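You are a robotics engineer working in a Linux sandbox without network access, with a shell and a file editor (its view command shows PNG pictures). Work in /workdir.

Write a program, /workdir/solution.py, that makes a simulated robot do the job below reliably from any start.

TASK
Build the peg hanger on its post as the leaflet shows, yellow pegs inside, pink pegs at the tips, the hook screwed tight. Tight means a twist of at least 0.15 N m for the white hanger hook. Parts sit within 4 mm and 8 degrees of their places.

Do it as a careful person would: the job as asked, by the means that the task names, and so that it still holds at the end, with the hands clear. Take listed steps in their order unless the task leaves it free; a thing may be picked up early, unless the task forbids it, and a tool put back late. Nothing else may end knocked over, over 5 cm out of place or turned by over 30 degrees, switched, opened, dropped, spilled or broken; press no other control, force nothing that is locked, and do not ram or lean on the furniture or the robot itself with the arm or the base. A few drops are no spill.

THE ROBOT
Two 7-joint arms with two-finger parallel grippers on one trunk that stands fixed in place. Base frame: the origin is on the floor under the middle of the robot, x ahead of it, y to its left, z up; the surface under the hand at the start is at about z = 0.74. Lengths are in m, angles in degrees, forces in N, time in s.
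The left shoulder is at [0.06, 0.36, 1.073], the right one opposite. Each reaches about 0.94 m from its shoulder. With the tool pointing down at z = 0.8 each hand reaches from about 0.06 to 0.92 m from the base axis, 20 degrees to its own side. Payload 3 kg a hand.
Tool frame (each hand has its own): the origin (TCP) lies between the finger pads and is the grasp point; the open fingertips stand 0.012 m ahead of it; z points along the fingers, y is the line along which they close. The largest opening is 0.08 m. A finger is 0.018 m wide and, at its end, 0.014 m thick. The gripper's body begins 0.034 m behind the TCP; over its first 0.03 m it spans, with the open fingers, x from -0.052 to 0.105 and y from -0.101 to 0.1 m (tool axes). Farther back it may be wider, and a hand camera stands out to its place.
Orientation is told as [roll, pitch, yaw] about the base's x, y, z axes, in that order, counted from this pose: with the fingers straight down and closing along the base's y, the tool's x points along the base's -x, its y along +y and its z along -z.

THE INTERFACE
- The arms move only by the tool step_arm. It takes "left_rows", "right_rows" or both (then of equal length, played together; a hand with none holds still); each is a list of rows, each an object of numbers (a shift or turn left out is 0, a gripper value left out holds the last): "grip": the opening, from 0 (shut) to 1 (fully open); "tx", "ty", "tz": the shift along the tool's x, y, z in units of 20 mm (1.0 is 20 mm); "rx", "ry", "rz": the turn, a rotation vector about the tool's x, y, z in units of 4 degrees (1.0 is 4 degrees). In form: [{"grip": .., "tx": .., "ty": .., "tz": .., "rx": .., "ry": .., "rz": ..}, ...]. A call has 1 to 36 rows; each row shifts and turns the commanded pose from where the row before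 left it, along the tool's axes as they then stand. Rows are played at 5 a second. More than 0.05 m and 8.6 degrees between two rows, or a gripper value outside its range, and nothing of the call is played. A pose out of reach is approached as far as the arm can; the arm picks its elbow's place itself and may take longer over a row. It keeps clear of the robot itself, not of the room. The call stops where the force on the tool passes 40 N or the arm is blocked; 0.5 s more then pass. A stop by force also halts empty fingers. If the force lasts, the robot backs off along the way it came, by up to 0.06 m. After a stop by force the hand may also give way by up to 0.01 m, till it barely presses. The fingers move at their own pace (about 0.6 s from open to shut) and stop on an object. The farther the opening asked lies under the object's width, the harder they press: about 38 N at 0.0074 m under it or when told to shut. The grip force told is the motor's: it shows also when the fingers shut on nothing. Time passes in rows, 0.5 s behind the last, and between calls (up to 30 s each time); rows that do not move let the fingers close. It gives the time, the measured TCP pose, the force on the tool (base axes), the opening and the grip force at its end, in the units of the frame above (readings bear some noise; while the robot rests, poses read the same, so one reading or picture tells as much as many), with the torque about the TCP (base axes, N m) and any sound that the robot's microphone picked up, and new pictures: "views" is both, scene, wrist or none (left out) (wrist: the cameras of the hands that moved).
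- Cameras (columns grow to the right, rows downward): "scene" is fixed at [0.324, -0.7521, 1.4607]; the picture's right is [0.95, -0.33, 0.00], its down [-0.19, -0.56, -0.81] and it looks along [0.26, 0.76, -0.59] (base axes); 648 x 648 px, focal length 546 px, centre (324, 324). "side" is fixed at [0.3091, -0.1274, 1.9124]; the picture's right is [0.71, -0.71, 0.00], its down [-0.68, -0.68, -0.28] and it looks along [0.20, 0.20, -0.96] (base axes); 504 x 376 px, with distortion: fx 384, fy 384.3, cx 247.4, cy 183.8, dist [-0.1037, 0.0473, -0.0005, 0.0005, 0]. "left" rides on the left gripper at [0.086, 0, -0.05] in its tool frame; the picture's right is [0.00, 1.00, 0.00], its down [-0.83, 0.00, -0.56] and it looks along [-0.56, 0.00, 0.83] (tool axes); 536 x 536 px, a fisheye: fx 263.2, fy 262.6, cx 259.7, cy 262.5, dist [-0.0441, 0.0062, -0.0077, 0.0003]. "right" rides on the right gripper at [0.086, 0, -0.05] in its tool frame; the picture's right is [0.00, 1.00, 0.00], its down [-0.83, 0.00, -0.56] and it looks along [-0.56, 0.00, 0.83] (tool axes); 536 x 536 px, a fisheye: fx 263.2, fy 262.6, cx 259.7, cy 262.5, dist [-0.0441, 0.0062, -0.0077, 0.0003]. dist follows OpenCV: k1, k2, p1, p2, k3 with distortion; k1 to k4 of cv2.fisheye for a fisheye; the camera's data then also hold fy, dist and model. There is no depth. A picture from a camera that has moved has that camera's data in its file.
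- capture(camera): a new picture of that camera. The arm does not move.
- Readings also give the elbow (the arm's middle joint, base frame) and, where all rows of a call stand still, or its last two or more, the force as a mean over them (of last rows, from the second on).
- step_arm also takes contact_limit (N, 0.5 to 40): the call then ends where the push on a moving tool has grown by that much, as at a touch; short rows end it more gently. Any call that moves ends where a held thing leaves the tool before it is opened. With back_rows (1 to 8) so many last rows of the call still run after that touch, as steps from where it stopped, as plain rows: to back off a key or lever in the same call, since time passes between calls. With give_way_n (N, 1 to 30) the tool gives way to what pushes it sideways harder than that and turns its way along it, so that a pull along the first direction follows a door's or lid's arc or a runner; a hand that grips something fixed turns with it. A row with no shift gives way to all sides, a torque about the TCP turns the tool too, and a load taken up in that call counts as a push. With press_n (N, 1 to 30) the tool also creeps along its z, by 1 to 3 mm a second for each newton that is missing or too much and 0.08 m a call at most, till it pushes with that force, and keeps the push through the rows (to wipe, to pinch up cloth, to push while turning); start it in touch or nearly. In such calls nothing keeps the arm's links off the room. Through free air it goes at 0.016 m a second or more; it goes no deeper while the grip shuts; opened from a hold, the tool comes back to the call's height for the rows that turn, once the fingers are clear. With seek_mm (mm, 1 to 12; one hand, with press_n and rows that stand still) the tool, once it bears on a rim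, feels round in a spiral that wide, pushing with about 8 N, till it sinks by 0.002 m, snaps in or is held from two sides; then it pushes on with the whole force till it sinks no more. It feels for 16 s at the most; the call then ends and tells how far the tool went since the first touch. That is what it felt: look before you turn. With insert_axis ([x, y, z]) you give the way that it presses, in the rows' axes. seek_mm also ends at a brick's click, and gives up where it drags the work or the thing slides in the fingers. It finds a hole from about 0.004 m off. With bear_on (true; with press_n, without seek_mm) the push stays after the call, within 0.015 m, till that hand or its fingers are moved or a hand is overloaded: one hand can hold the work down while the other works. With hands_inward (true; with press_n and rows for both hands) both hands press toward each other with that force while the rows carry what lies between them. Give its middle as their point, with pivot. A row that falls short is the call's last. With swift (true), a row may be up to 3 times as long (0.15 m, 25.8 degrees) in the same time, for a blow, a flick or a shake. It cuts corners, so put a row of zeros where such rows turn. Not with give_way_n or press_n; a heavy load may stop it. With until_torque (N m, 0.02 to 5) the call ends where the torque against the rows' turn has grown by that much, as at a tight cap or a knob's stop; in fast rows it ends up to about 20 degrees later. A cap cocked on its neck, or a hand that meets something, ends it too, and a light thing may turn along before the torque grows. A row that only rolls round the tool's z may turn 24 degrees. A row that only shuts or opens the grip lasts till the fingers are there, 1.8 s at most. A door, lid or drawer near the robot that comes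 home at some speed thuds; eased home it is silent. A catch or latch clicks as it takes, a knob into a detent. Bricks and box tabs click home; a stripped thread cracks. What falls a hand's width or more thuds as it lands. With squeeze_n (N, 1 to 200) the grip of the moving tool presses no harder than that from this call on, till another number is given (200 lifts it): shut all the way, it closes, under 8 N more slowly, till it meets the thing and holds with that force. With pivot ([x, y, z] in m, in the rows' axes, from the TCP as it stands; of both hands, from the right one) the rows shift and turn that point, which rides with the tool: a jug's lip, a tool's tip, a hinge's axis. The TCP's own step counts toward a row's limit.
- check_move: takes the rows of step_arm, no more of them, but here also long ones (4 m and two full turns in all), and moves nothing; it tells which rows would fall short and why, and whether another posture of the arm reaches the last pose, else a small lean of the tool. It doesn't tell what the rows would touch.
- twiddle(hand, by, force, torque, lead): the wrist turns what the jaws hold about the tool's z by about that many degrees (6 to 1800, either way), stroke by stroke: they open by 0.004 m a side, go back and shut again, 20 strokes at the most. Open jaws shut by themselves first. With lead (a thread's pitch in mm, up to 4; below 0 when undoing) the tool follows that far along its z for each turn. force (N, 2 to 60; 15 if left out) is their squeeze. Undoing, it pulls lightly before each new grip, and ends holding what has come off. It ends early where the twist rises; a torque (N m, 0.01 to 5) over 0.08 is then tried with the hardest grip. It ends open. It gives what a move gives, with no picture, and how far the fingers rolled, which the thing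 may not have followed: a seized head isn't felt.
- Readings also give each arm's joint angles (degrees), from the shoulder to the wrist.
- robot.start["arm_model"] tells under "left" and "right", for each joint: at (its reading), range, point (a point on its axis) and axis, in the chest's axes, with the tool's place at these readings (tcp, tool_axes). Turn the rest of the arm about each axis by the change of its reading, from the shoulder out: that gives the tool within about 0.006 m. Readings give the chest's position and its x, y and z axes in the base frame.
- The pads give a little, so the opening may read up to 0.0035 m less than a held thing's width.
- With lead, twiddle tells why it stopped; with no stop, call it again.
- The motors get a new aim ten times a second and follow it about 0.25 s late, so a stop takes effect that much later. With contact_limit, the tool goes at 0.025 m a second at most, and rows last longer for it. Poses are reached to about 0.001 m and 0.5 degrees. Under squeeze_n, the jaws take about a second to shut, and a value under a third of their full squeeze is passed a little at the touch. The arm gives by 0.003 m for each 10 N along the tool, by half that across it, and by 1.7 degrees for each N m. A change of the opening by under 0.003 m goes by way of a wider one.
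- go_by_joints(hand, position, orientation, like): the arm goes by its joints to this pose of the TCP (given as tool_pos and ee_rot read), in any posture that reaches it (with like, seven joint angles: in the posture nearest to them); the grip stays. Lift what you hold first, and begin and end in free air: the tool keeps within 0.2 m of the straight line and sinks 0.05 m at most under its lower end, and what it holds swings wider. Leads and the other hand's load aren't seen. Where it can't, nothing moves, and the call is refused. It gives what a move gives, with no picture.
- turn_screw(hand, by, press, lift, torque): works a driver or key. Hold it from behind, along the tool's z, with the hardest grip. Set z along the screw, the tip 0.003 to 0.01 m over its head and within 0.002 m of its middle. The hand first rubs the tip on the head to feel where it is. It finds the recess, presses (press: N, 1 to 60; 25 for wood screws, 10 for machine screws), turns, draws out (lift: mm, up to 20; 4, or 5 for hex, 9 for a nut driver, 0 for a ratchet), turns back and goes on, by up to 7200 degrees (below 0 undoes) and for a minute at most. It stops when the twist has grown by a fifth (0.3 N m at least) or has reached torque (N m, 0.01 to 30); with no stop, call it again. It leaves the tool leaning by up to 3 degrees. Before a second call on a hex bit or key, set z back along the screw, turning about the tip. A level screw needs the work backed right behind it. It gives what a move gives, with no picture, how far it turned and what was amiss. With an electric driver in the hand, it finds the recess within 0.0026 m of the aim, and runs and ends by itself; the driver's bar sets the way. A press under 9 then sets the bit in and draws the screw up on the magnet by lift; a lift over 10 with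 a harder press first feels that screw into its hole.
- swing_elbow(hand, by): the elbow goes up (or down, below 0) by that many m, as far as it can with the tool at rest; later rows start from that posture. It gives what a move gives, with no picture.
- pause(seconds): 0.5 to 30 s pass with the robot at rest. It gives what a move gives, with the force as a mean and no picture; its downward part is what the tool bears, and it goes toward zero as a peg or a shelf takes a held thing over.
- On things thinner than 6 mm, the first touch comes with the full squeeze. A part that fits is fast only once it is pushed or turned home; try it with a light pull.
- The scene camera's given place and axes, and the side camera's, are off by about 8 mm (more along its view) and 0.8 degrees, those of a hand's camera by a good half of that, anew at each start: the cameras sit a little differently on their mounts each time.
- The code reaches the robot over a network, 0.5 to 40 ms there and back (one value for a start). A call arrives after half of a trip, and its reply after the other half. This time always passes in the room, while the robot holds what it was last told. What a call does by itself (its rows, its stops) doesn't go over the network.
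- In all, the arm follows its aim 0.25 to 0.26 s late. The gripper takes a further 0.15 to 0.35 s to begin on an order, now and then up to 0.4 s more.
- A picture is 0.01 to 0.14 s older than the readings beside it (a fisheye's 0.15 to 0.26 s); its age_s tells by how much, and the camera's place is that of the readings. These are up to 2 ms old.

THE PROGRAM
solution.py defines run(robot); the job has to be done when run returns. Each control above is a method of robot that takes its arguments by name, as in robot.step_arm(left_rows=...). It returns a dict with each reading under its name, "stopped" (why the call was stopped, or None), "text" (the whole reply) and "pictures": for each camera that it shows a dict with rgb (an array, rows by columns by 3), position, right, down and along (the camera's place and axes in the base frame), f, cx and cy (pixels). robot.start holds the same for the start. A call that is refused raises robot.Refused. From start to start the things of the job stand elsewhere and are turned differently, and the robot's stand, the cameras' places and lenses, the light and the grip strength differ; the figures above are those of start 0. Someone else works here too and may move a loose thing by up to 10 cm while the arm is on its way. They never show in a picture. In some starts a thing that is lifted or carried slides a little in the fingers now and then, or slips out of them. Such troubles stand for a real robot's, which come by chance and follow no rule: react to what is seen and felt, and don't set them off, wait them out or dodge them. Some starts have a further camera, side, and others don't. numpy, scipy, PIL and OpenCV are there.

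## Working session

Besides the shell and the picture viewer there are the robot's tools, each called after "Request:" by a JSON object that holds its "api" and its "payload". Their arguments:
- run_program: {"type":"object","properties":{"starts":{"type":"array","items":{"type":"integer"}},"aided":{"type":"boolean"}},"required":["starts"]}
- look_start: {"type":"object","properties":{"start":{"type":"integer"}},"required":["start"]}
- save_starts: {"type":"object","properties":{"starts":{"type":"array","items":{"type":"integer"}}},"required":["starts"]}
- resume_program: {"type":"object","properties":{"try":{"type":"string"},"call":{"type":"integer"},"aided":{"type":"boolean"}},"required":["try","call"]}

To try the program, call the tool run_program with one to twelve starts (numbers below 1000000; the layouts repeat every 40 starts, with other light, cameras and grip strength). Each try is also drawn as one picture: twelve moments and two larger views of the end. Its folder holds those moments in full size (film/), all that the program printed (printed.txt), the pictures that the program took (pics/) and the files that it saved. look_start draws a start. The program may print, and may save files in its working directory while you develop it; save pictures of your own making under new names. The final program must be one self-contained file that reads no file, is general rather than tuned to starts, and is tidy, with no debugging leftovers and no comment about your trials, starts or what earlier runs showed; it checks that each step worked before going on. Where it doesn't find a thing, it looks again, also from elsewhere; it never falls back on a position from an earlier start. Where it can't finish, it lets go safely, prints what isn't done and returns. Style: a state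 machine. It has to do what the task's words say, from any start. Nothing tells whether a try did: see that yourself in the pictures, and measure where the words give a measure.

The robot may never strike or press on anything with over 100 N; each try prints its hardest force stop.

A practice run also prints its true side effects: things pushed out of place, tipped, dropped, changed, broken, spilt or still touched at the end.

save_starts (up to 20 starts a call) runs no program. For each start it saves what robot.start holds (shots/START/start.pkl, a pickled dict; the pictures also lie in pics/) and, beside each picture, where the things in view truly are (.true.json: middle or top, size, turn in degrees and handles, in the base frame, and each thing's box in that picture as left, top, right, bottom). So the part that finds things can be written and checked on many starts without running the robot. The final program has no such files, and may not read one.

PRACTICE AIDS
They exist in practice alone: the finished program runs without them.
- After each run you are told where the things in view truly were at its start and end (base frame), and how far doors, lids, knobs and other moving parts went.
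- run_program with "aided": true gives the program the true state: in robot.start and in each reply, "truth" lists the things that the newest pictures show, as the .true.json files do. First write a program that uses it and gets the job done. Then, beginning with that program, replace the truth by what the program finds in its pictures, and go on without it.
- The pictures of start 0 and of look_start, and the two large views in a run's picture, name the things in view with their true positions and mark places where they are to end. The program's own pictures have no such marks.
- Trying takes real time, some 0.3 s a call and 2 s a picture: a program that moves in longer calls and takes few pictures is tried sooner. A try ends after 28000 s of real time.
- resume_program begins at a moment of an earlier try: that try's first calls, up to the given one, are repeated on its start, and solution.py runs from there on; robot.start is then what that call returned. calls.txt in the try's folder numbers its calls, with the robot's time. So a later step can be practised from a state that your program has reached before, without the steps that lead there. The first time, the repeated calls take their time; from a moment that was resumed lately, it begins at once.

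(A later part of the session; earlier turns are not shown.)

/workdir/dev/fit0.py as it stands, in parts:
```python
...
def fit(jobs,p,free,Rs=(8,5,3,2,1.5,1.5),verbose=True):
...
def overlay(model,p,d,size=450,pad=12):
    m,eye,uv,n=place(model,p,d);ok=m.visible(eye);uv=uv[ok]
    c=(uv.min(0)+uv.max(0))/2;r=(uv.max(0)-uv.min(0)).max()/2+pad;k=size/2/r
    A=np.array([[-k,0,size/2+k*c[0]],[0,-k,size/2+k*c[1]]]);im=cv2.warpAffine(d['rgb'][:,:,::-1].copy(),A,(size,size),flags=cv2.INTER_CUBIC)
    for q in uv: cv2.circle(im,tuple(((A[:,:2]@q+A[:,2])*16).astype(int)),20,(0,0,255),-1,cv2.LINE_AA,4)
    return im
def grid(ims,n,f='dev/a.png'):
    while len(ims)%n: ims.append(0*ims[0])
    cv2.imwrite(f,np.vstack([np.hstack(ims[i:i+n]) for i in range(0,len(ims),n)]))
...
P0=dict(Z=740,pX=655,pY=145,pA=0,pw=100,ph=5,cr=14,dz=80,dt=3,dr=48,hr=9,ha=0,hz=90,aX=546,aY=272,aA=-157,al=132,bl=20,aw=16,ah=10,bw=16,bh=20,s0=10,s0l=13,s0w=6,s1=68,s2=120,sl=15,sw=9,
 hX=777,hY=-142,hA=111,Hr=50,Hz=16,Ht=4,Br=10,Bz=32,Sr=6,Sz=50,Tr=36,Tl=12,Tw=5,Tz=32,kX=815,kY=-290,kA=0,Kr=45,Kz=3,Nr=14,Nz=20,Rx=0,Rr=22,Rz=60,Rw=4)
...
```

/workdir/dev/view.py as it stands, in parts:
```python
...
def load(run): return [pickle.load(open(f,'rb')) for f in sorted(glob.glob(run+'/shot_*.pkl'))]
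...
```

View /workdir/dev/a.png

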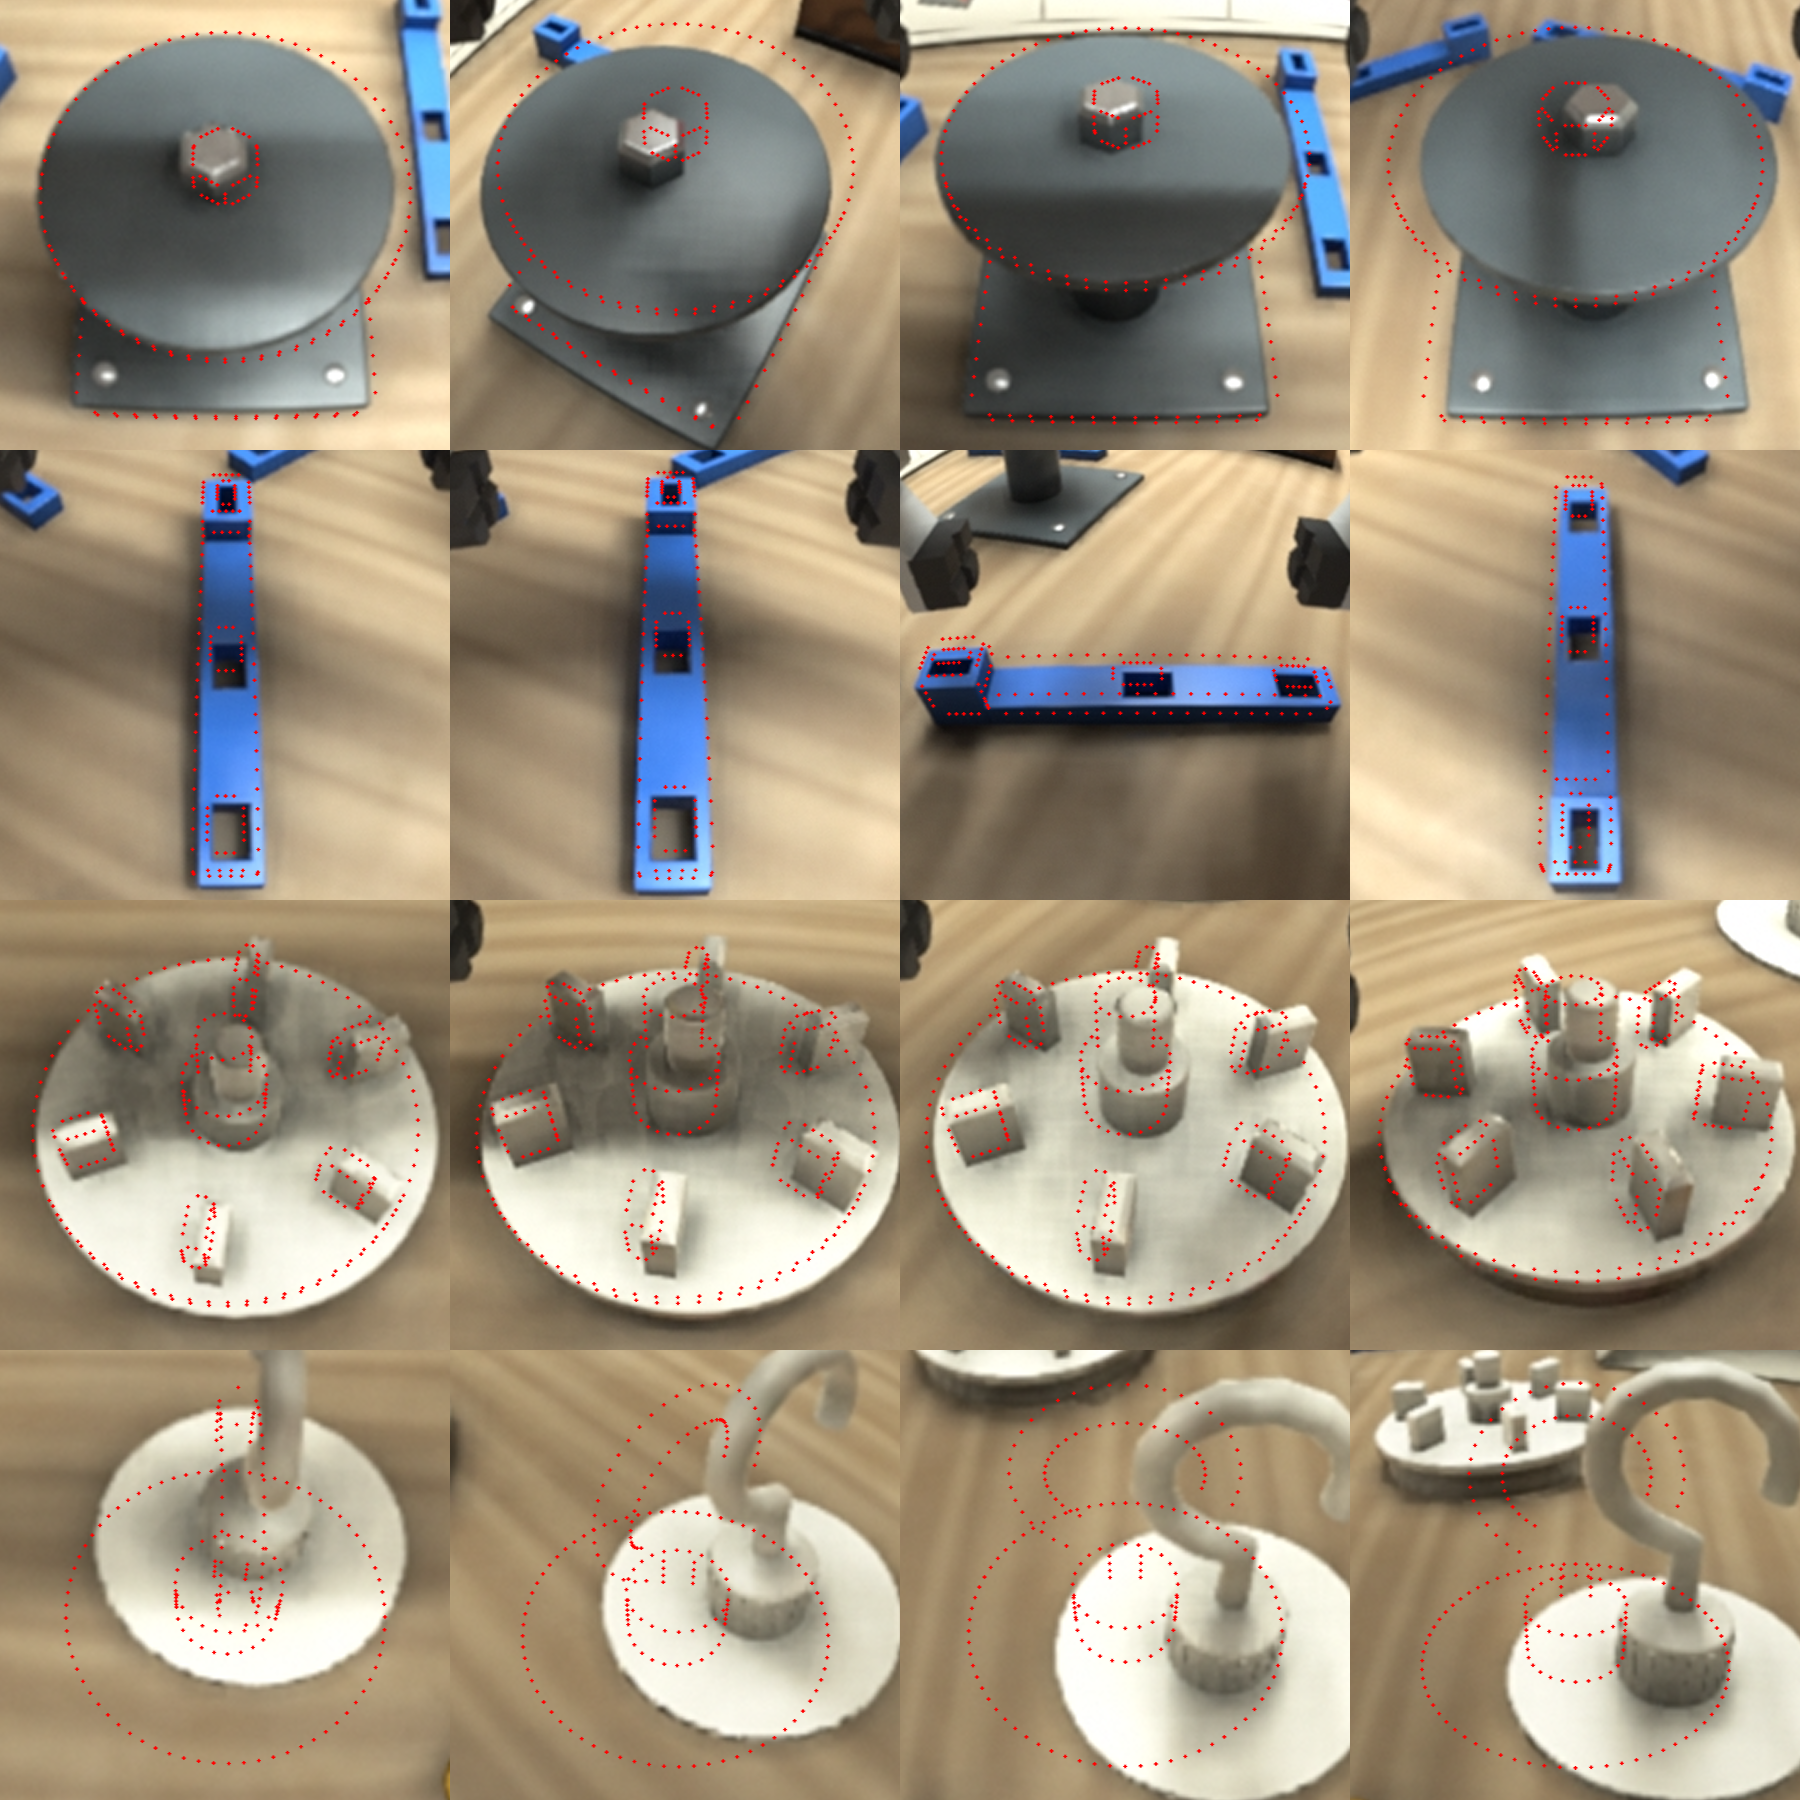

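```bash
cd /workdir; python3 -c "
import sys; sys.path.insert(0,'dev')
from fit0 import *
S=load('runs/004_start0')
for h in ('left','right'):
    D=[d for d in S if d['cam']==h]
    A=np.vstack([np.c_[d['tool'][1],np.eye(3)[:,:2]] for d in D]);b=np.concatenate([d['position']-d['tool'][0] for d in D])*1000
    x=np.linalg.lstsq(A,b,rcond=None)[0];print(h,x.round(2),(A@x-b).reshape(-1,3).std(0).round(3))
p=dict(P0,pX=655,pY=147,kX=838,kY=-295,Rz=66,Kr=46)
L=['l'+k for k in 'xyzabc'];Rr=['r'+k for k in 'xyzabc']
J=[(post,S[i]) for i in range(9)];JA=[(arm,S[i]) for i in range(9,17)]
fit(J+JA,p,['pX','pY','aX','aY']+L[:2]+L[2:3],Rs=(14,10,8,5))
fit(J+JA,p,['pX','pY','pA','aX','aY','aA','dz','dr']+L,Rs=(8,5,3))
fit(J+JA,p,['pX','pY','pA','aX','aY','aA','dz','dr','pw','ph','hr','ha','hz','dt','bl','aw','ah','bw','bh','s0','s0l','s0w','s1','s2','sl','sw','al']+L,Rs=(4,3,2,2,1.5,1.5))
JH=[(hub,S[i]) for i in range(17,24)];JK=[(hook,S[i]) for i in range(24,31)]
fit(JH,p,['hX','hY']+Rr[:3],Rs=(14,10,8,5))
fit(JK,p,['kX','kY'],Rs=(20,14,10,8,5))
fit(JH+JK,p,['hX','hY','hA','Hz','kX','kY','kA','Kr','Rz','Rr']+Rr,Rs=(8,5,3))
fit(JH+JK,p,['hX','hY','hA','Hz','kX','kY','kA','Kr','Rz','Rr','Hr','Ht','Br','Bz','Sr','Sz','Tr','Tl','Tw','Tz','Kz','Nr','Nz','Rx','Rw']+Rr,Rs=(5,4,3,2,2,1.5,1.5))
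pickle.dump(p,open('dev/p0.pkl','wb'))
grid([overlay(post,p,S[i]) for i in (0,2,5,7)]+[overlay(arm,p,S[i]) for i in (9,11,13,16)]+[overlay(hub,p,S[i]) for i in (17,18,20,21)]+[overlay(hook,p,S[i]) for i in (24,26,27,28)],4)
"
```

```text
left [ 8.621e+01 -2.000e-02 -5.049e+01 -1.000e-02  3.200e-01] [0.24  0.146 0.212]
right [ 8.619e+01 -1.000e-02 -5.101e+01 -2.000e-01 -1.450e+00] [0.182 0.173 0.166]
n 2750 med 1.087 pX=659.81±0.01 pY=150.30±0.01 aX=546.42±0.02 aY=272.50±0.01 lx=1.36±0.01 ly=3.73±0.01 lz=-0.89±0.02
n 2665 med 0.597 pX=660.05±0.01 pY=150.38±0.01 pA=0.84±0.04 aX=546.57±0.02 aY=272.72±0.01 aA=-156.77±0.02 dz=77.13±0.02 dr=47.34±0.01 lx=1.08±0.04 ly=2.35±0.04 lz=1.21±0.03 la=-0.33±0.01 lb=0.14±0.01 lc=0.19±0.02
n 2509 med 0.403 pX=660.05±0.01 pY=150.39±0.01 pA=0.51±0.05 aX=546.30±0.04 aY=272.53±0.02 aA=-156.86±0.03 dz=76.52±0.06 dr=46.77±0.02 pw=98.03±0.06 ph=4.30±0.12 hr=8.39±0.02 ha=-2.53±0.34 hz=88.41±0.07 dt=3.64±0.08 bl=20.88±0.05 aw=15.92±0.02 ah=9.44±0.05 bw=15.68±0.04 bh=19.43±0.06 s0=10.39±0.05 s0l=14.53±0.09 s0w=6.44±0.06 s1=70.25±0.06 s2=118.18±0.07 sl=14.87±0.05 sw=9.66±0.04 al=132.16±0.08 lx=1.10±0.04 ly=2.54±0.06 lz=3.39±0.07 la=-0.27±0.02 lb=0.13±0.02 lc=0.23±0.02
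n 2262 med 1.073 hX=776.37±0.01 hY=-143.86±0.02 rx=2.30±0.02 ry=1.76±0.01 rz=6.87±0.02
n 1152 med 1.178 kX=839.02±0.02 kY=-296.37±0.01
n 3310 med 0.818 hX=776.59±0.02 hY=-143.69±0.02 hA=110.64±0.02 Hz=15.98±0.03 kX=838.99±0.02 kY=-296.93±0.02 kA=-3.12±0.09 Kr=45.14±0.02 Rz=67.77±0.04 Rr=20.91±0.02 rx=4.12±0.04 ry=1.46±0.04 rz=6.85±0.03 ra=-0.23±0.01 rb=-0.66±0.02 rc=0.16±0.01
n 3339 med 0.425 hX=776.31±0.02 hY=-143.78±0.02 hA=110.65±0.02 Hz=46.08±1.43 kX=839.20±0.03 kY=-296.64±0.03 kA=-1.66±0.11 Kr=45.05±0.02 Rz=97.06±1.43 Rr=20.97±0.03 Hr=49.29±0.02 Ht=0.20±0.04 Br=9.73±0.02 Bz=62.06±1.43 Sr=5.43±0.02 Sz=77.80±1.44 Tr=35.62±0.02 Tl=13.80±0.02 Tw=5.74±0.02 Tz=62.97±1.43 Kz=30.96±1.43 Nr=14.74±0.03 Nz=50.77±1.43 Rx=-0.31±0.05 Rw=4.19±0.02 rx=3.33±0.05 ry=19.56±0.81 rz=-16.49±1.20 ra=0.21±0.02 rb=-0.37±0.02 rc=0.28±0.01
```

View /workdir/dev/a.png

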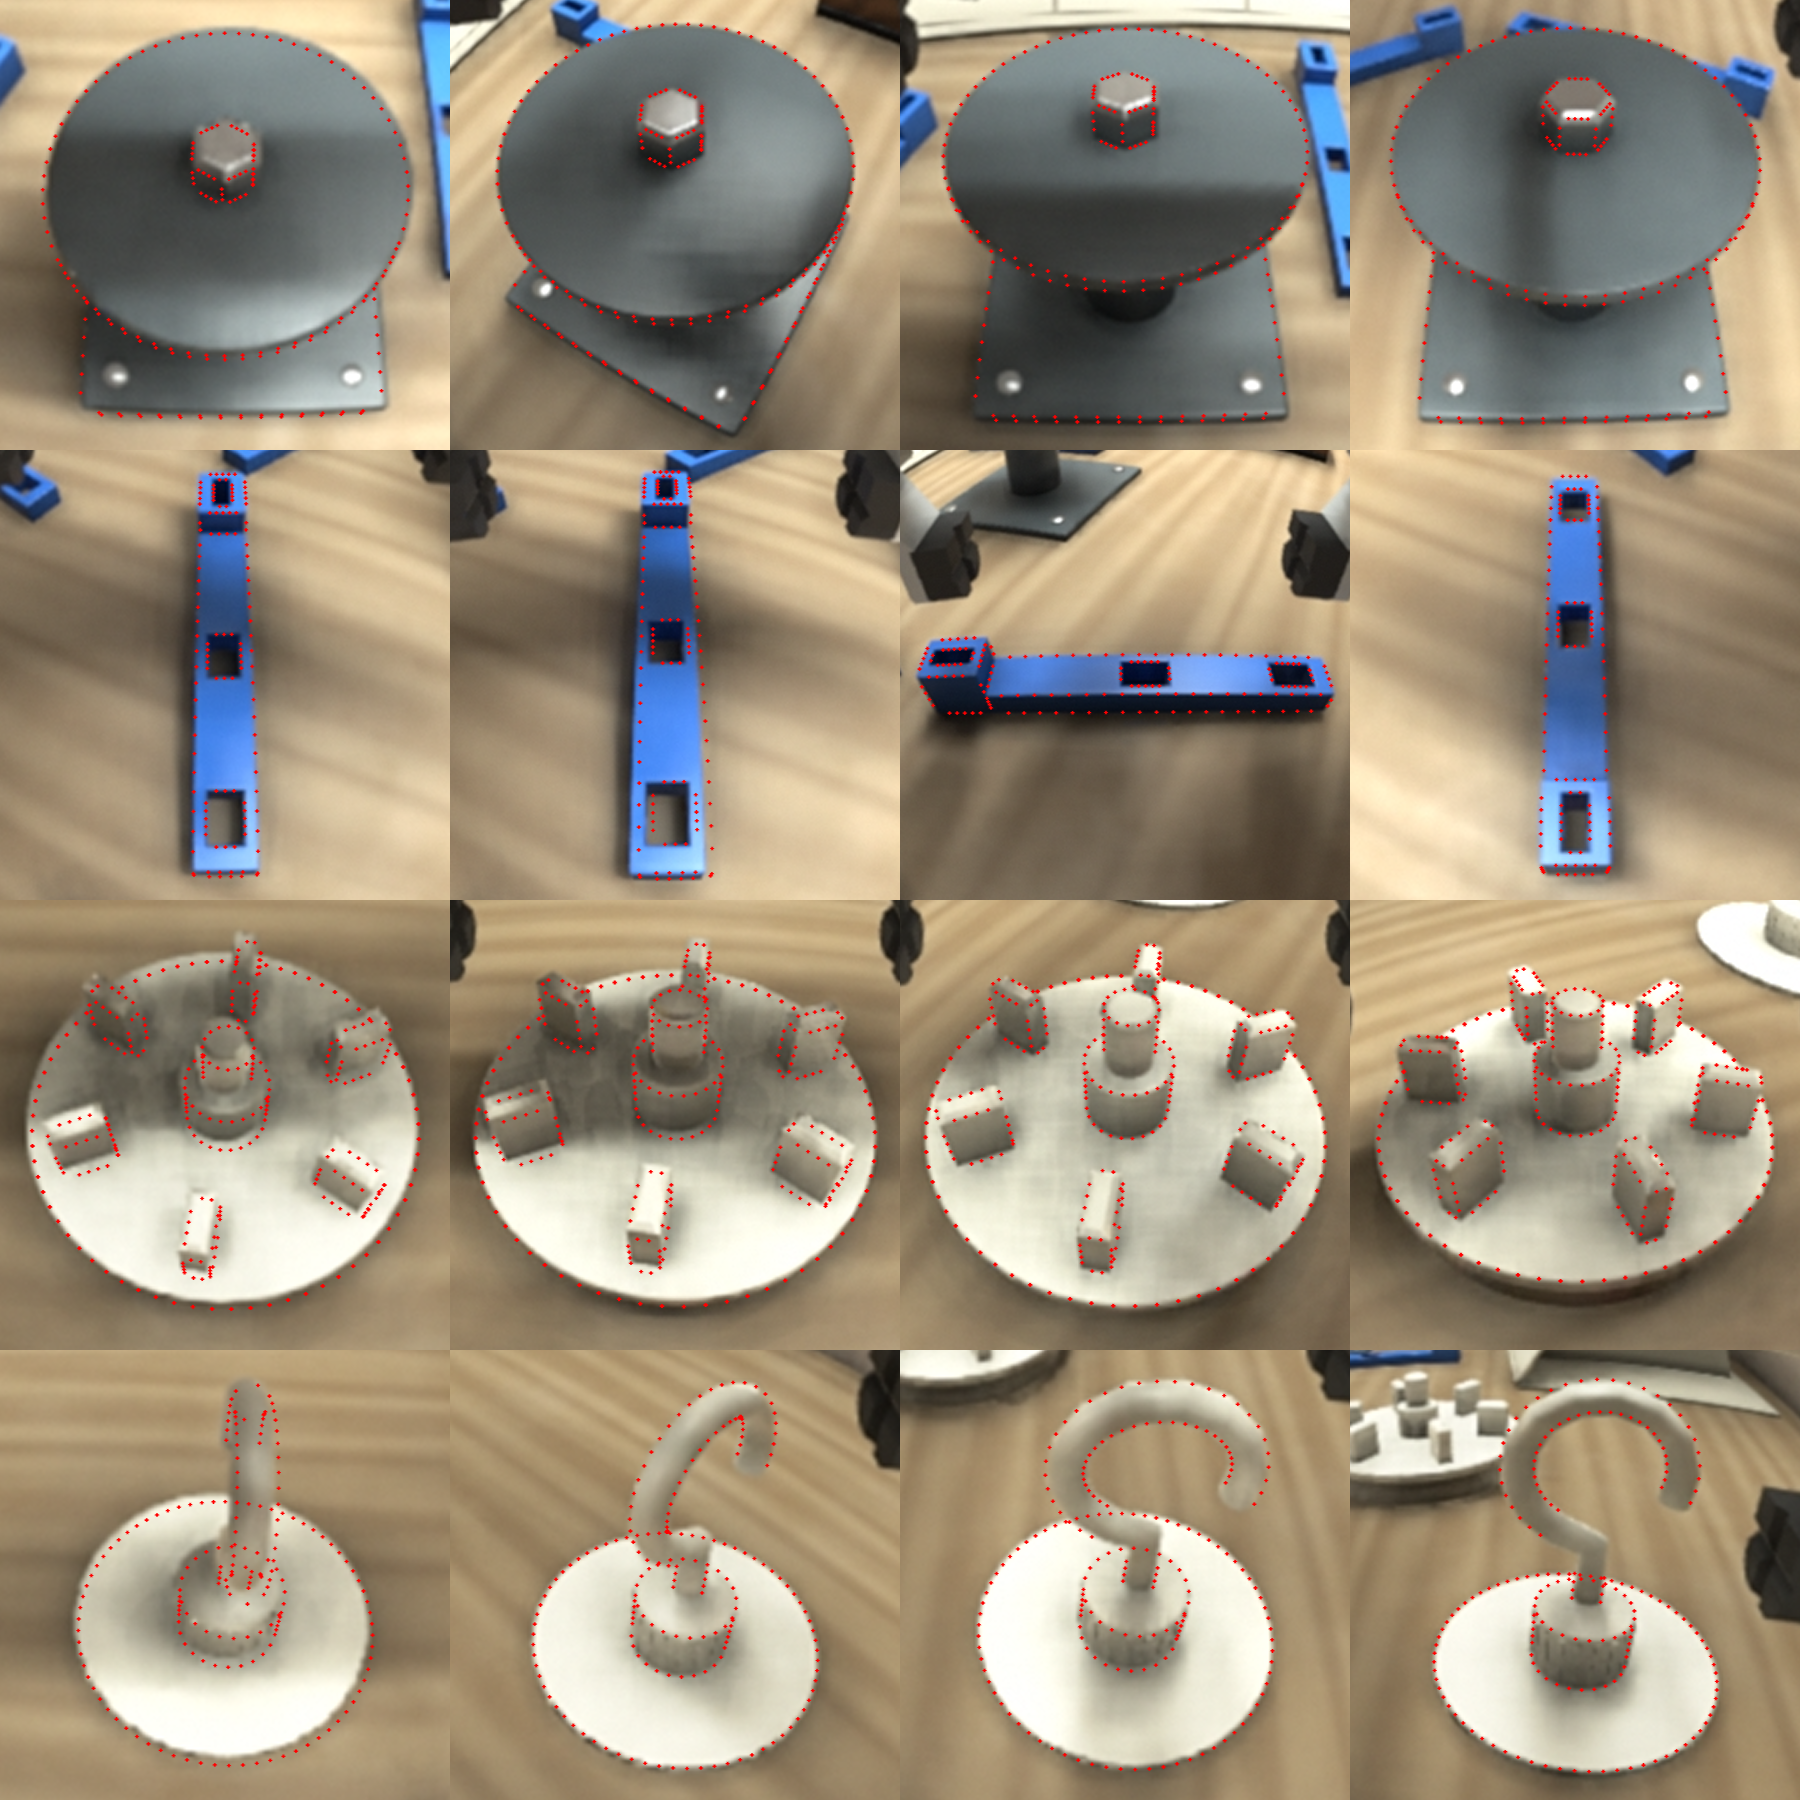

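```bash
cd /workdir; cat > dev/base.py <<'EOF'
import numpy as np, cv2, pickle, time
from scipy.spatial.transform import Rotation as Rot
R0=np.diag([-1.,1,-1])
def rot_of(rpy): return Rot.from_euler('xyz',rpy,degrees=True).as_matrix()@R0
class Bot:
    def __init__(s,robot):
        s.r=robot; s.last=robot.start; s.n=0; s.shots=[]; s.cmd={h:s.pose(h) for h in('left','right')}
    def pose(s,h): return np.array(s.last[h+'_tool_pos']),rot_of(s.last[h+'_ee_rot'])
    def rows(s,p,R,p1,R1,step=0.04,turn=7,grip=None):
        rv=Rot.from_matrix(R.T@R1).as_rotvec(degrees=True)
        n=max(1,int(np.ceil(max(np.linalg.norm(p1-p)/step,np.linalg.norm(rv)/turn))))
        out=[];Rc=R.copy();dR=Rot.from_rotvec(rv/n,degrees=True).as_matrix()
        for i in range(n):
            t=Rc.T@(p1-p)/n/0.02
            row=dict(tx=float(t[0]),ty=float(t[1]),tz=float(t[2]),rx=float(rv[0]/n/4),ry=float(rv[1]/n/4),rz=float(rv[2]/n/4))
            if grip is not None: row['grip']=grip
            out.append(row);Rc=Rc@dR
        return out
    def step(s,h,rows,**k):
        for i in range(0,len(rows),36):
            s.last=s.r.step_arm(**{h+'_rows':rows[i:i+36]},**k)
            if s.last['stopped']: print('stopped',s.last['stopped'][:150]);break
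        return s.last
    def go(s,h,p1,rpy,step=0.04,turn=7,grip=None,track=False,**k):
        p,R=s.cmd[h] if track else s.pose(h); R1=rot_of(rpy) if np.ndim(rpy)==1 else rpy
        s.cmd[h]=(np.array(p1,float),R1)
        return s.step(h,s.rows(p,R,np.array(p1,float),R1,step,turn,grip),**k)
    def err(s,h,tag=''):
        p,R=s.pose(h);c,C=s.cmd[h]
        print(tag,'err',((p-c)*1000).round(1),Rot.from_matrix(R@C.T).as_rotvec(degrees=True).round(2))
    def show(s,h,tag=''):
        l=s.last
        print(tag,'t',l['time_s'],h,l[h+'_tool_pos'],l[h+'_ee_rot'],'F',l[h+'_wrist_force'],'T',l[h+'_ft_torque'],'w',l[h+'_gripper_width'],l[h+'_finger_force'])
    def cap(s,h,name=None,wait=True):
        if wait: s.last=s.r.pause(seconds=0.5)
        r=s.r.capture(camera=h); pic=r['pictures'][h]
        d=dict(pic)
        if h in('left','right'): d['tool']=s.pose(h)
        d['name']=name;d['cam']=h;d['read']={k:v for k,v in s.last.items() if k not in('pictures','text')}
        s.shots.append(d); pickle.dump(d,open(f'shot_{len(s.shots):03d}_{name}.pkl','wb'))
        return d
EOF
cat dev/base.py > solution.py; cat >> solution.py <<'EOF'
def ring(b,h,c,z,name,views):
    for yaw,pitch,back,dz in views:
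        d=np.array([np.cos(np.radians(yaw)),np.sin(np.radians(yaw))])
        b.go(h,[*(np.array(c)-back*d),z+dz],[0,pitch,yaw],track=True); b.err(h,'moved'); b.cap(h,name); b.err(h,'     paused')
def run(robot):
    b=Bot(robot)
    b.go('right',[0.5,-0.4,1.05],[0,0,0],track=True)
    V=[(0,0,0,0.05),(0,0,0,0),(-60,20,0,0),(-120,0,0,0),(-60,-15,0.03,0),(0,30,0.0,0),(60,0,0,0),(90,0,0.02,0),(0,0,-0.04,0.02)]
    b.go('left',[0.66,0.15,1.0],[0,0,0],track=True)
    ring(b,'left',(0.66,0.15),0.875,'post',V)
    p=np.array([0.66,0.15,0.9]);b.go('left',p,[0,0,0],track=True);b.err('left','base')
    for d in [(0,0,-10),(0,0,-2),(.3,0,0),(.3,0,0),(.3,0,0),(.3,0,0),(-.3,0,0),(-.3,0,0),(-.3,0,0),(-.3,0,0),(0,.3,0),(0,.3,0),(0,.3,0),(0,.3,0),(0,-.5,-1),(0,-.5,-1),(.5,0,-1),(0,0,-2),(0,0,-2),(0,0,2),(0,0,2)]:
        p=p+np.array(d)/1000;b.go('left',p,[0,0,0],track=True);b.err('left',str(d))
    b.go('left',[0.546,0.272,0.92],[0,0,0],track=True)
    ring(b,'left',(0.546,0.272),0.80,'arm',[(23,0,0,0.03),(23,20,-0.05,0),(23,0,0,0),(-20,-15,0,0),(-67,0,0,0),(-67,20,0.03,-0.01),(-120,0,0,0.02),(-157,0,0,0.04)])
    b.go('left',[0.5,0.3,0.95],[0,0,-100]);b.go('left',[0.5,0.3,0.95],[0,0,0]);b.go('left',[0.6,0.4,0.95],[0,0,90]);b.cap('left','wall');b.go('left',[0.6,0.4,1.05],[0,0,0]);b.cap('left','wall')
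    b.go('right',[0.777,-0.142,0.95],[0,0,0],track=True)
    ring(b,'right',(0.777,-0.142),0.815,'hub',[(0,0,0,0.05),(0,0,0,0),(-30,-20,0,0),(-60,0,0,0),(-30,-15,0.03,0),(0,15,0.0,0.02),(30,0,0,0.03)])
    b.go('right',[0.777,-0.142,0.95],[0,0,0]); b.go('right',[0.77,-0.29,0.95],[0,0,0])
    ring(b,'right',(0.839,-0.295),0.87,'hook',[(0,-15,0,0.03),(0,0,0.04,0),(45,-15,0.04,0),(90,0,0.04,0),(90,-20,0.08,-0.04),(45,0,0.08,-0.04),(0,0,0.08,-0.04)])
    b.go('right',[0.75,-0.29,0.95],[0,0,0])
    b.go('right',[0.777,-0.142,0.9],[0,0,21],grip=0.4);b.go('right',[0.777,-0.142,0.80],[0,0,21]);b.go('right',[0.777,-0.142,0.785],[0,0,21]);b.cap('right','hubgrip')
    b.step('right',[dict(grip=0)]);b.show('right');b.cap('right','hubgrip')
    b.go('right',[0.777,-0.142,0.9],[0,0,21]);b.cap('right','hubgrip');b.show('right')
    b.go('right',[0.6,-0.1,1.1],[0,0,0]);b.cap('right','hubgrip');b.show('right')
    b.go('left',[0.55,0.25,1.0],[0,0,-90]);b.go('left',[0.6,0.1,1.07],[0,-55,-90]);b.cap('left','look')
    b.go('left',[0.6,0.05,1.04],[0,-70,-90]);b.cap('left','look')
    b.go('left',[0.6,0.1,1.15],[0,-55,-90]);b.cap('left','look')
    b.go('right',[0.6,-0.1,1.1],[0,0,90]);b.cap('left','look')
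EOF
```

```text
(no output)
```

Request:
{"api": "run_program", "payload": {"starts": [0]}}

```text
start 0: the program ran to its end; ended at 162 s after 157 calls; force stops 0; side effects: hanger hub is still touched; picture: runs/005_start0/film.png
truly, at the start (base frame, m): white hanger hub middle [0.777, -0.142, 0.765], turned 111.0 degrees; blue hanger arm middle [0.546, 0.272, 0.75], turned -157.0 degrees; yellow hanger peg middle [0.513, -0.053, 0.778], turned -86.0 degrees; pink hanger peg middle [0.516, -0.103, 0.778], turned -86.0 degrees; blue hanger arm middle [0.422, 0.221, 0.75], turned 61.0 degrees; yellow hanger peg middle [0.565, -0.149, 0.778], turned -86.0 degrees; pink hanger peg middle [0.559, -0.05, 0.778], turned -86.0 degrees; blue hanger arm middle [0.488, 0.482, 0.75], turned -90.0 degrees; yellow hanger peg middle [0.519, -0.152, 0.778], turned -86.0 degrees; pink hanger peg middle [0.562, -0.1, 0.778], turned -86.0 degrees; blue hanger arm middle [0.694, 0.275, 0.75], turned 154.0 degrees; yellow hanger peg middle [0.608, -0.097, 0.778], turned -86.0 degrees; pink hanger peg middle [0.605, -0.047, 0.778], turned -86.0 degrees; blue hanger arm middle [0.602, 0.428, 0.75], turned -107.0 degrees; yellow hanger peg middle [0.611, -0.147, 0.778], turned -86.0 degrees; pink hanger peg middle [0.657, -0.144, 0.778], turned -86.0 degrees
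truly, at the end (base frame, m): white hanger hub middle [0.6, -0.099, 1.077], turned 180.0 degrees; blue hanger arm middle [0.546, 0.272, 0.75], turned -157.0 degrees; yellow hanger peg middle [0.513, -0.053, 0.778], turned -86.0 degrees; pink hanger peg middle [0.516, -0.103, 0.778], turned -86.0 degrees; blue hanger arm middle [0.422, 0.221, 0.75], turned 61.0 degrees; yellow hanger peg middle [0.565, -0.149, 0.778], turned -86.0 degrees; pink hanger peg middle [0.559, -0.05, 0.778], turned -86.0 degrees; blue hanger arm middle [0.488, 0.482, 0.75], turned -90.0 degrees; yellow hanger peg middle [0.519, -0.152, 0.778], turned -86.0 degrees; pink hanger peg middle [0.562, -0.1, 0.778], turned -86.0 degrees; blue hanger arm middle [0.694, 0.275, 0.75], turned 154.0 degrees; yellow hanger peg middle [0.608, -0.097, 0.778], turned -86.0 degrees; pink hanger peg middle [0.605, -0.047, 0.778], turned -86.0 degrees; blue hanger arm middle [0.602, 0.428, 0.75], turned -107.0 degrees; yellow hanger peg middle [0.611, -0.147, 0.778], turned -86.0 degrees; pink hanger peg middle [0.657, -0.144, 0.778], turned -86.0 degrees
3  0.1 -0.1]
(0, 0, 2) err [ 0.1 -0.5 -0.5] [ 0.3  0.1 -0.1]
moved err [-0.7  0.2  0.5] [-0.12  0.28 -0.  ]
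     paused err [-0.8  0.2  0.5] [-0.12  0.28 -0.  ]
moved err [-0.3  1.4  0.1] [-0.04  0.09  0.2 ]
     paused err [-0.5  1.1  0.3] [-0.  -0.   0.2]
moved err [ 0.   0.5 -0.7] [-0.13  0.05  0.2 ]
     paused err [ 0.1  0.4 -0.5] [-0.08  0.18  0.1 ]
moved err [-0.3 -0.6  0.2] [ 0.15 -0.16 -0.15]
     paused err [-0.3 -0.4  0.1] [ 0.09 -0.03  0.03]
moved err [-0.3  0.  -0.3] [0. 0. 0.]
     paused err [-0.4 -0.2 -0.2] [ 0.04 -0.09  0.2 ]
moved err [-0.8  0.3 -0.3] [-0.05 -0.13  0.27]
     paused err [-0.7 -0.1  0.1] [-0.05 -0.13  0.27]
moved err [-0.2  0.3  0.3] [-0.01 -0.22 -0.  ]
     paused err [-0.1  0.1  0.3] [-0.01 -0.22  0.1 ]
moved err [-0.4  0.3 -0.4] [-0.13  0.05  0.  ]
     paused err [-0.4 -0.2 -0.3] [-0.13  0.05  0.1 ]
moved err [-0.8  0.1  0.9] [0. 0. 0.]
     paused err [-0.8 -0.1  0.8] [0. 0. 0.]
moved err [ 0.9 -0.6  1.1] [0. 0. 0.]
     paused err [ 0.7 -0.7  0.6] [0. 0. 0.]
moved err [-0.2 -0.8 -0.4] [ 0.21 -0.01 -0.23]
     paused err [0.1 0.2 0.2] [ 0.19 -0.23  0.  ]
moved err [ 0.1 -0.1  0.8] [0.04 0.14 0.1 ]
     paused err [-0.1 -0.4  0.4] [0.04 0.14 0.2 ]
moved err [-0.2  0.8  0.3] [ 0.15 -0.32  0.18]
     paused err [-0.1  0.4  0.5] [ 0.2  -0.23 -0.02]
moved err [-0.5 -0.6  0.5] [0.39 0.1  0.3 ]
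     paused err [-0.5 -0.6  0.3] [0.19 0.1  0.15]
moved err [0.3 0.3 0.1] [ 0.05 -0.09  0.2 ]
     paused err [0.2 0.3 0.1] [ 0.05 -0.09 -0.1 ]
moved err [ 0.3 -0.3 -0.1] [-0.1   0.2   0.07]
     paused err [0.2 0.  0. ] [-0.1   0.1   0.07]
moved err [-0.5 -0.8  0.4] [-0.2 -0.3  0.2]
     paused err [-0.4 -0.8 -0.7] [-0.   0.2  0.2]
moved err [ 0.5 -1.2 -0.4] [-0.14  0.    0.27]
     paused err [ 0.5 -0.9 -0.3] [-0.14  0.    0.27]
moved err [ 0.1 -1.8 -0.2] [-0.   0.2  0.6]
     paused err [ 0.2 -1.5 -0.1] [-0.   0.2  0.4]
moved err [ 1.5  0.7 -0.3] [-0.3  -0.09  0.27]
     paused err [ 1.5  0.8 -0.4] [-0.3  -0.09  0.27]
moved err [ 0.7 -0.4 -0.6] [-0.    0.14  0.1 ]
     paused err [ 0.8  0.1 -0.7] [0.07 0.21 0.3 ]
moved err [ 0.7 -0.2 -0.3] [ 0.1 -0.1 -0.1]
     paused err [ 0.3 -0.5  0. ] [ 0.1 -0.1  0.1]
 t 140.1 right [0.7783, -0.1419, 0.7875] [0.0, 0.1, 20.9] F [-0.3, 0.4, 6.0] T [0.08, -0.05, 0.03] w 0.0107 38.0
 t 143.6 right [0.7756, -0.1423, 0.8973] [-0.1, 0.1, 21.4] F [0.1, 0.4, -1.4] T [0.0, 0.01, 0.0] w 0.0107 37.8
 t 146.6 right [0.6, -0.1008, 1.1001] [0.0, 0.2, -0.1] F [0.9, 0.4, -1.0] T [0.02, 0.0, 0.01] w 0.0107 37.8
```

```bash
cd /workdir; sed -n 19,41p runs/005_start0/printed.txt; python3 -c "
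import sys; sys.path.insert(0,'dev')
from fit0 import *
S=load('runs/005_start0');print([(i,s['name']) for i,s in enumerate(S)][16:])
grid([cv2.resize(S[i]['rgb'][::-1,::-1,::-1],(600,600),interpolation=cv2.INTER_CUBIC) for i in (17,18,34,35,36,37,38,39,40)],3)
"
```

```text
base err [-0.5 -0.6 -0.4] [ 0.3 -0.  -0.1]
(0, 0, -10) err [-0.2 -1.2  0. ] [ 0.3  0.1 -0.1]
(0, 0, -2) err [-0.5 -1.1 -0.5] [ 0.3  0.1 -0.1]
(0.3, 0, 0) err [-0.7 -1.1 -0.3] [ 0.3  0.1 -0.1]
(0.3, 0, 0) err [ 0.2 -0.3 -0.2] [ 0.3  0.1 -0.1]
(0.3, 0, 0) err [-0.1 -0.4 -0.2] [ 0.3  0.1 -0.1]
(0.3, 0, 0) err [-0.4 -0.4 -0.2] [ 0.3  0.1 -0.1]
(-0.3, 0, 0) err [-0.1 -0.4 -0.2] [ 0.3  0.1 -0.1]
(-0.3, 0, 0) err [ 0.2 -0.4 -0.2] [ 0.3  0.1 -0.1]
(-0.3, 0, 0) err [-0.2  0.  -0.2] [ 0.3  0.1 -0.1]
(-0.3, 0, 0) err [ 0.   0.  -0.2] [ 0.3  0.1 -0.1]
(0, 0.3, 0) err [ 0.  -0.3 -0.2] [ 0.3  0.1 -0.1]
(0, 0.3, 0) err [ 0.  -0.7 -0.2] [ 0.3  0.1 -0.1]
(0, 0.3, 0) err [ 0.  -1.  -0.2] [ 0.3  0.1 -0.1]
(0, 0.3, 0) err [ 0.  -1.3 -0.2] [ 0.3  0.1 -0.1]
(0, -0.5, -1) err [-0.1 -0.6 -0.2] [ 0.3  0.1 -0.1]
(0, -0.5, -1) err [-0.3 -0.1 -0.3] [ 0.3  0.1 -0.1]
(0.5, 0, -1) err [ 0.3 -0.6 -0.5] [ 0.3  0.1 -0.1]
(0, 0, -2) err [ 0.2 -0.4  0.5] [ 0.3  0.1 -0.1]
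(0, 0, -2) err [ 0.1 -0.7  0.1] [ 0.3  0.1 -0.1]
(0, 0, 2) err [-0.1 -0.3 -0.6] [ 0.3  0.1 -0.1]
(0, 0, 2) err [ 0.1 -0.5 -0.5] [ 0.3  0.1 -0.1]
moved err [-0.7  0.2  0.5] [-0.12  0.28 -0.  ]
[(16, 'arm'), (17, 'wall'), (18, 'wall'), (19, 'hub'), (20, 'hub'), (21, 'hub'), (22, 'hub'), (23, 'hub'), (24, 'hub'), (25, 'hub'), (26, 'hook'), (27, 'hook'), (28, 'hook'), (29, 'hook'), (30, 'hook'), (31, 'hook'), (32, 'hook'), (33, 'hubgrip'), (34, 'hubgrip'), (35, 'hubgrip'), (36, 'hubgrip'), (37, 'look'), (38, 'look'), (39, 'look'), (40, 'look')]
```

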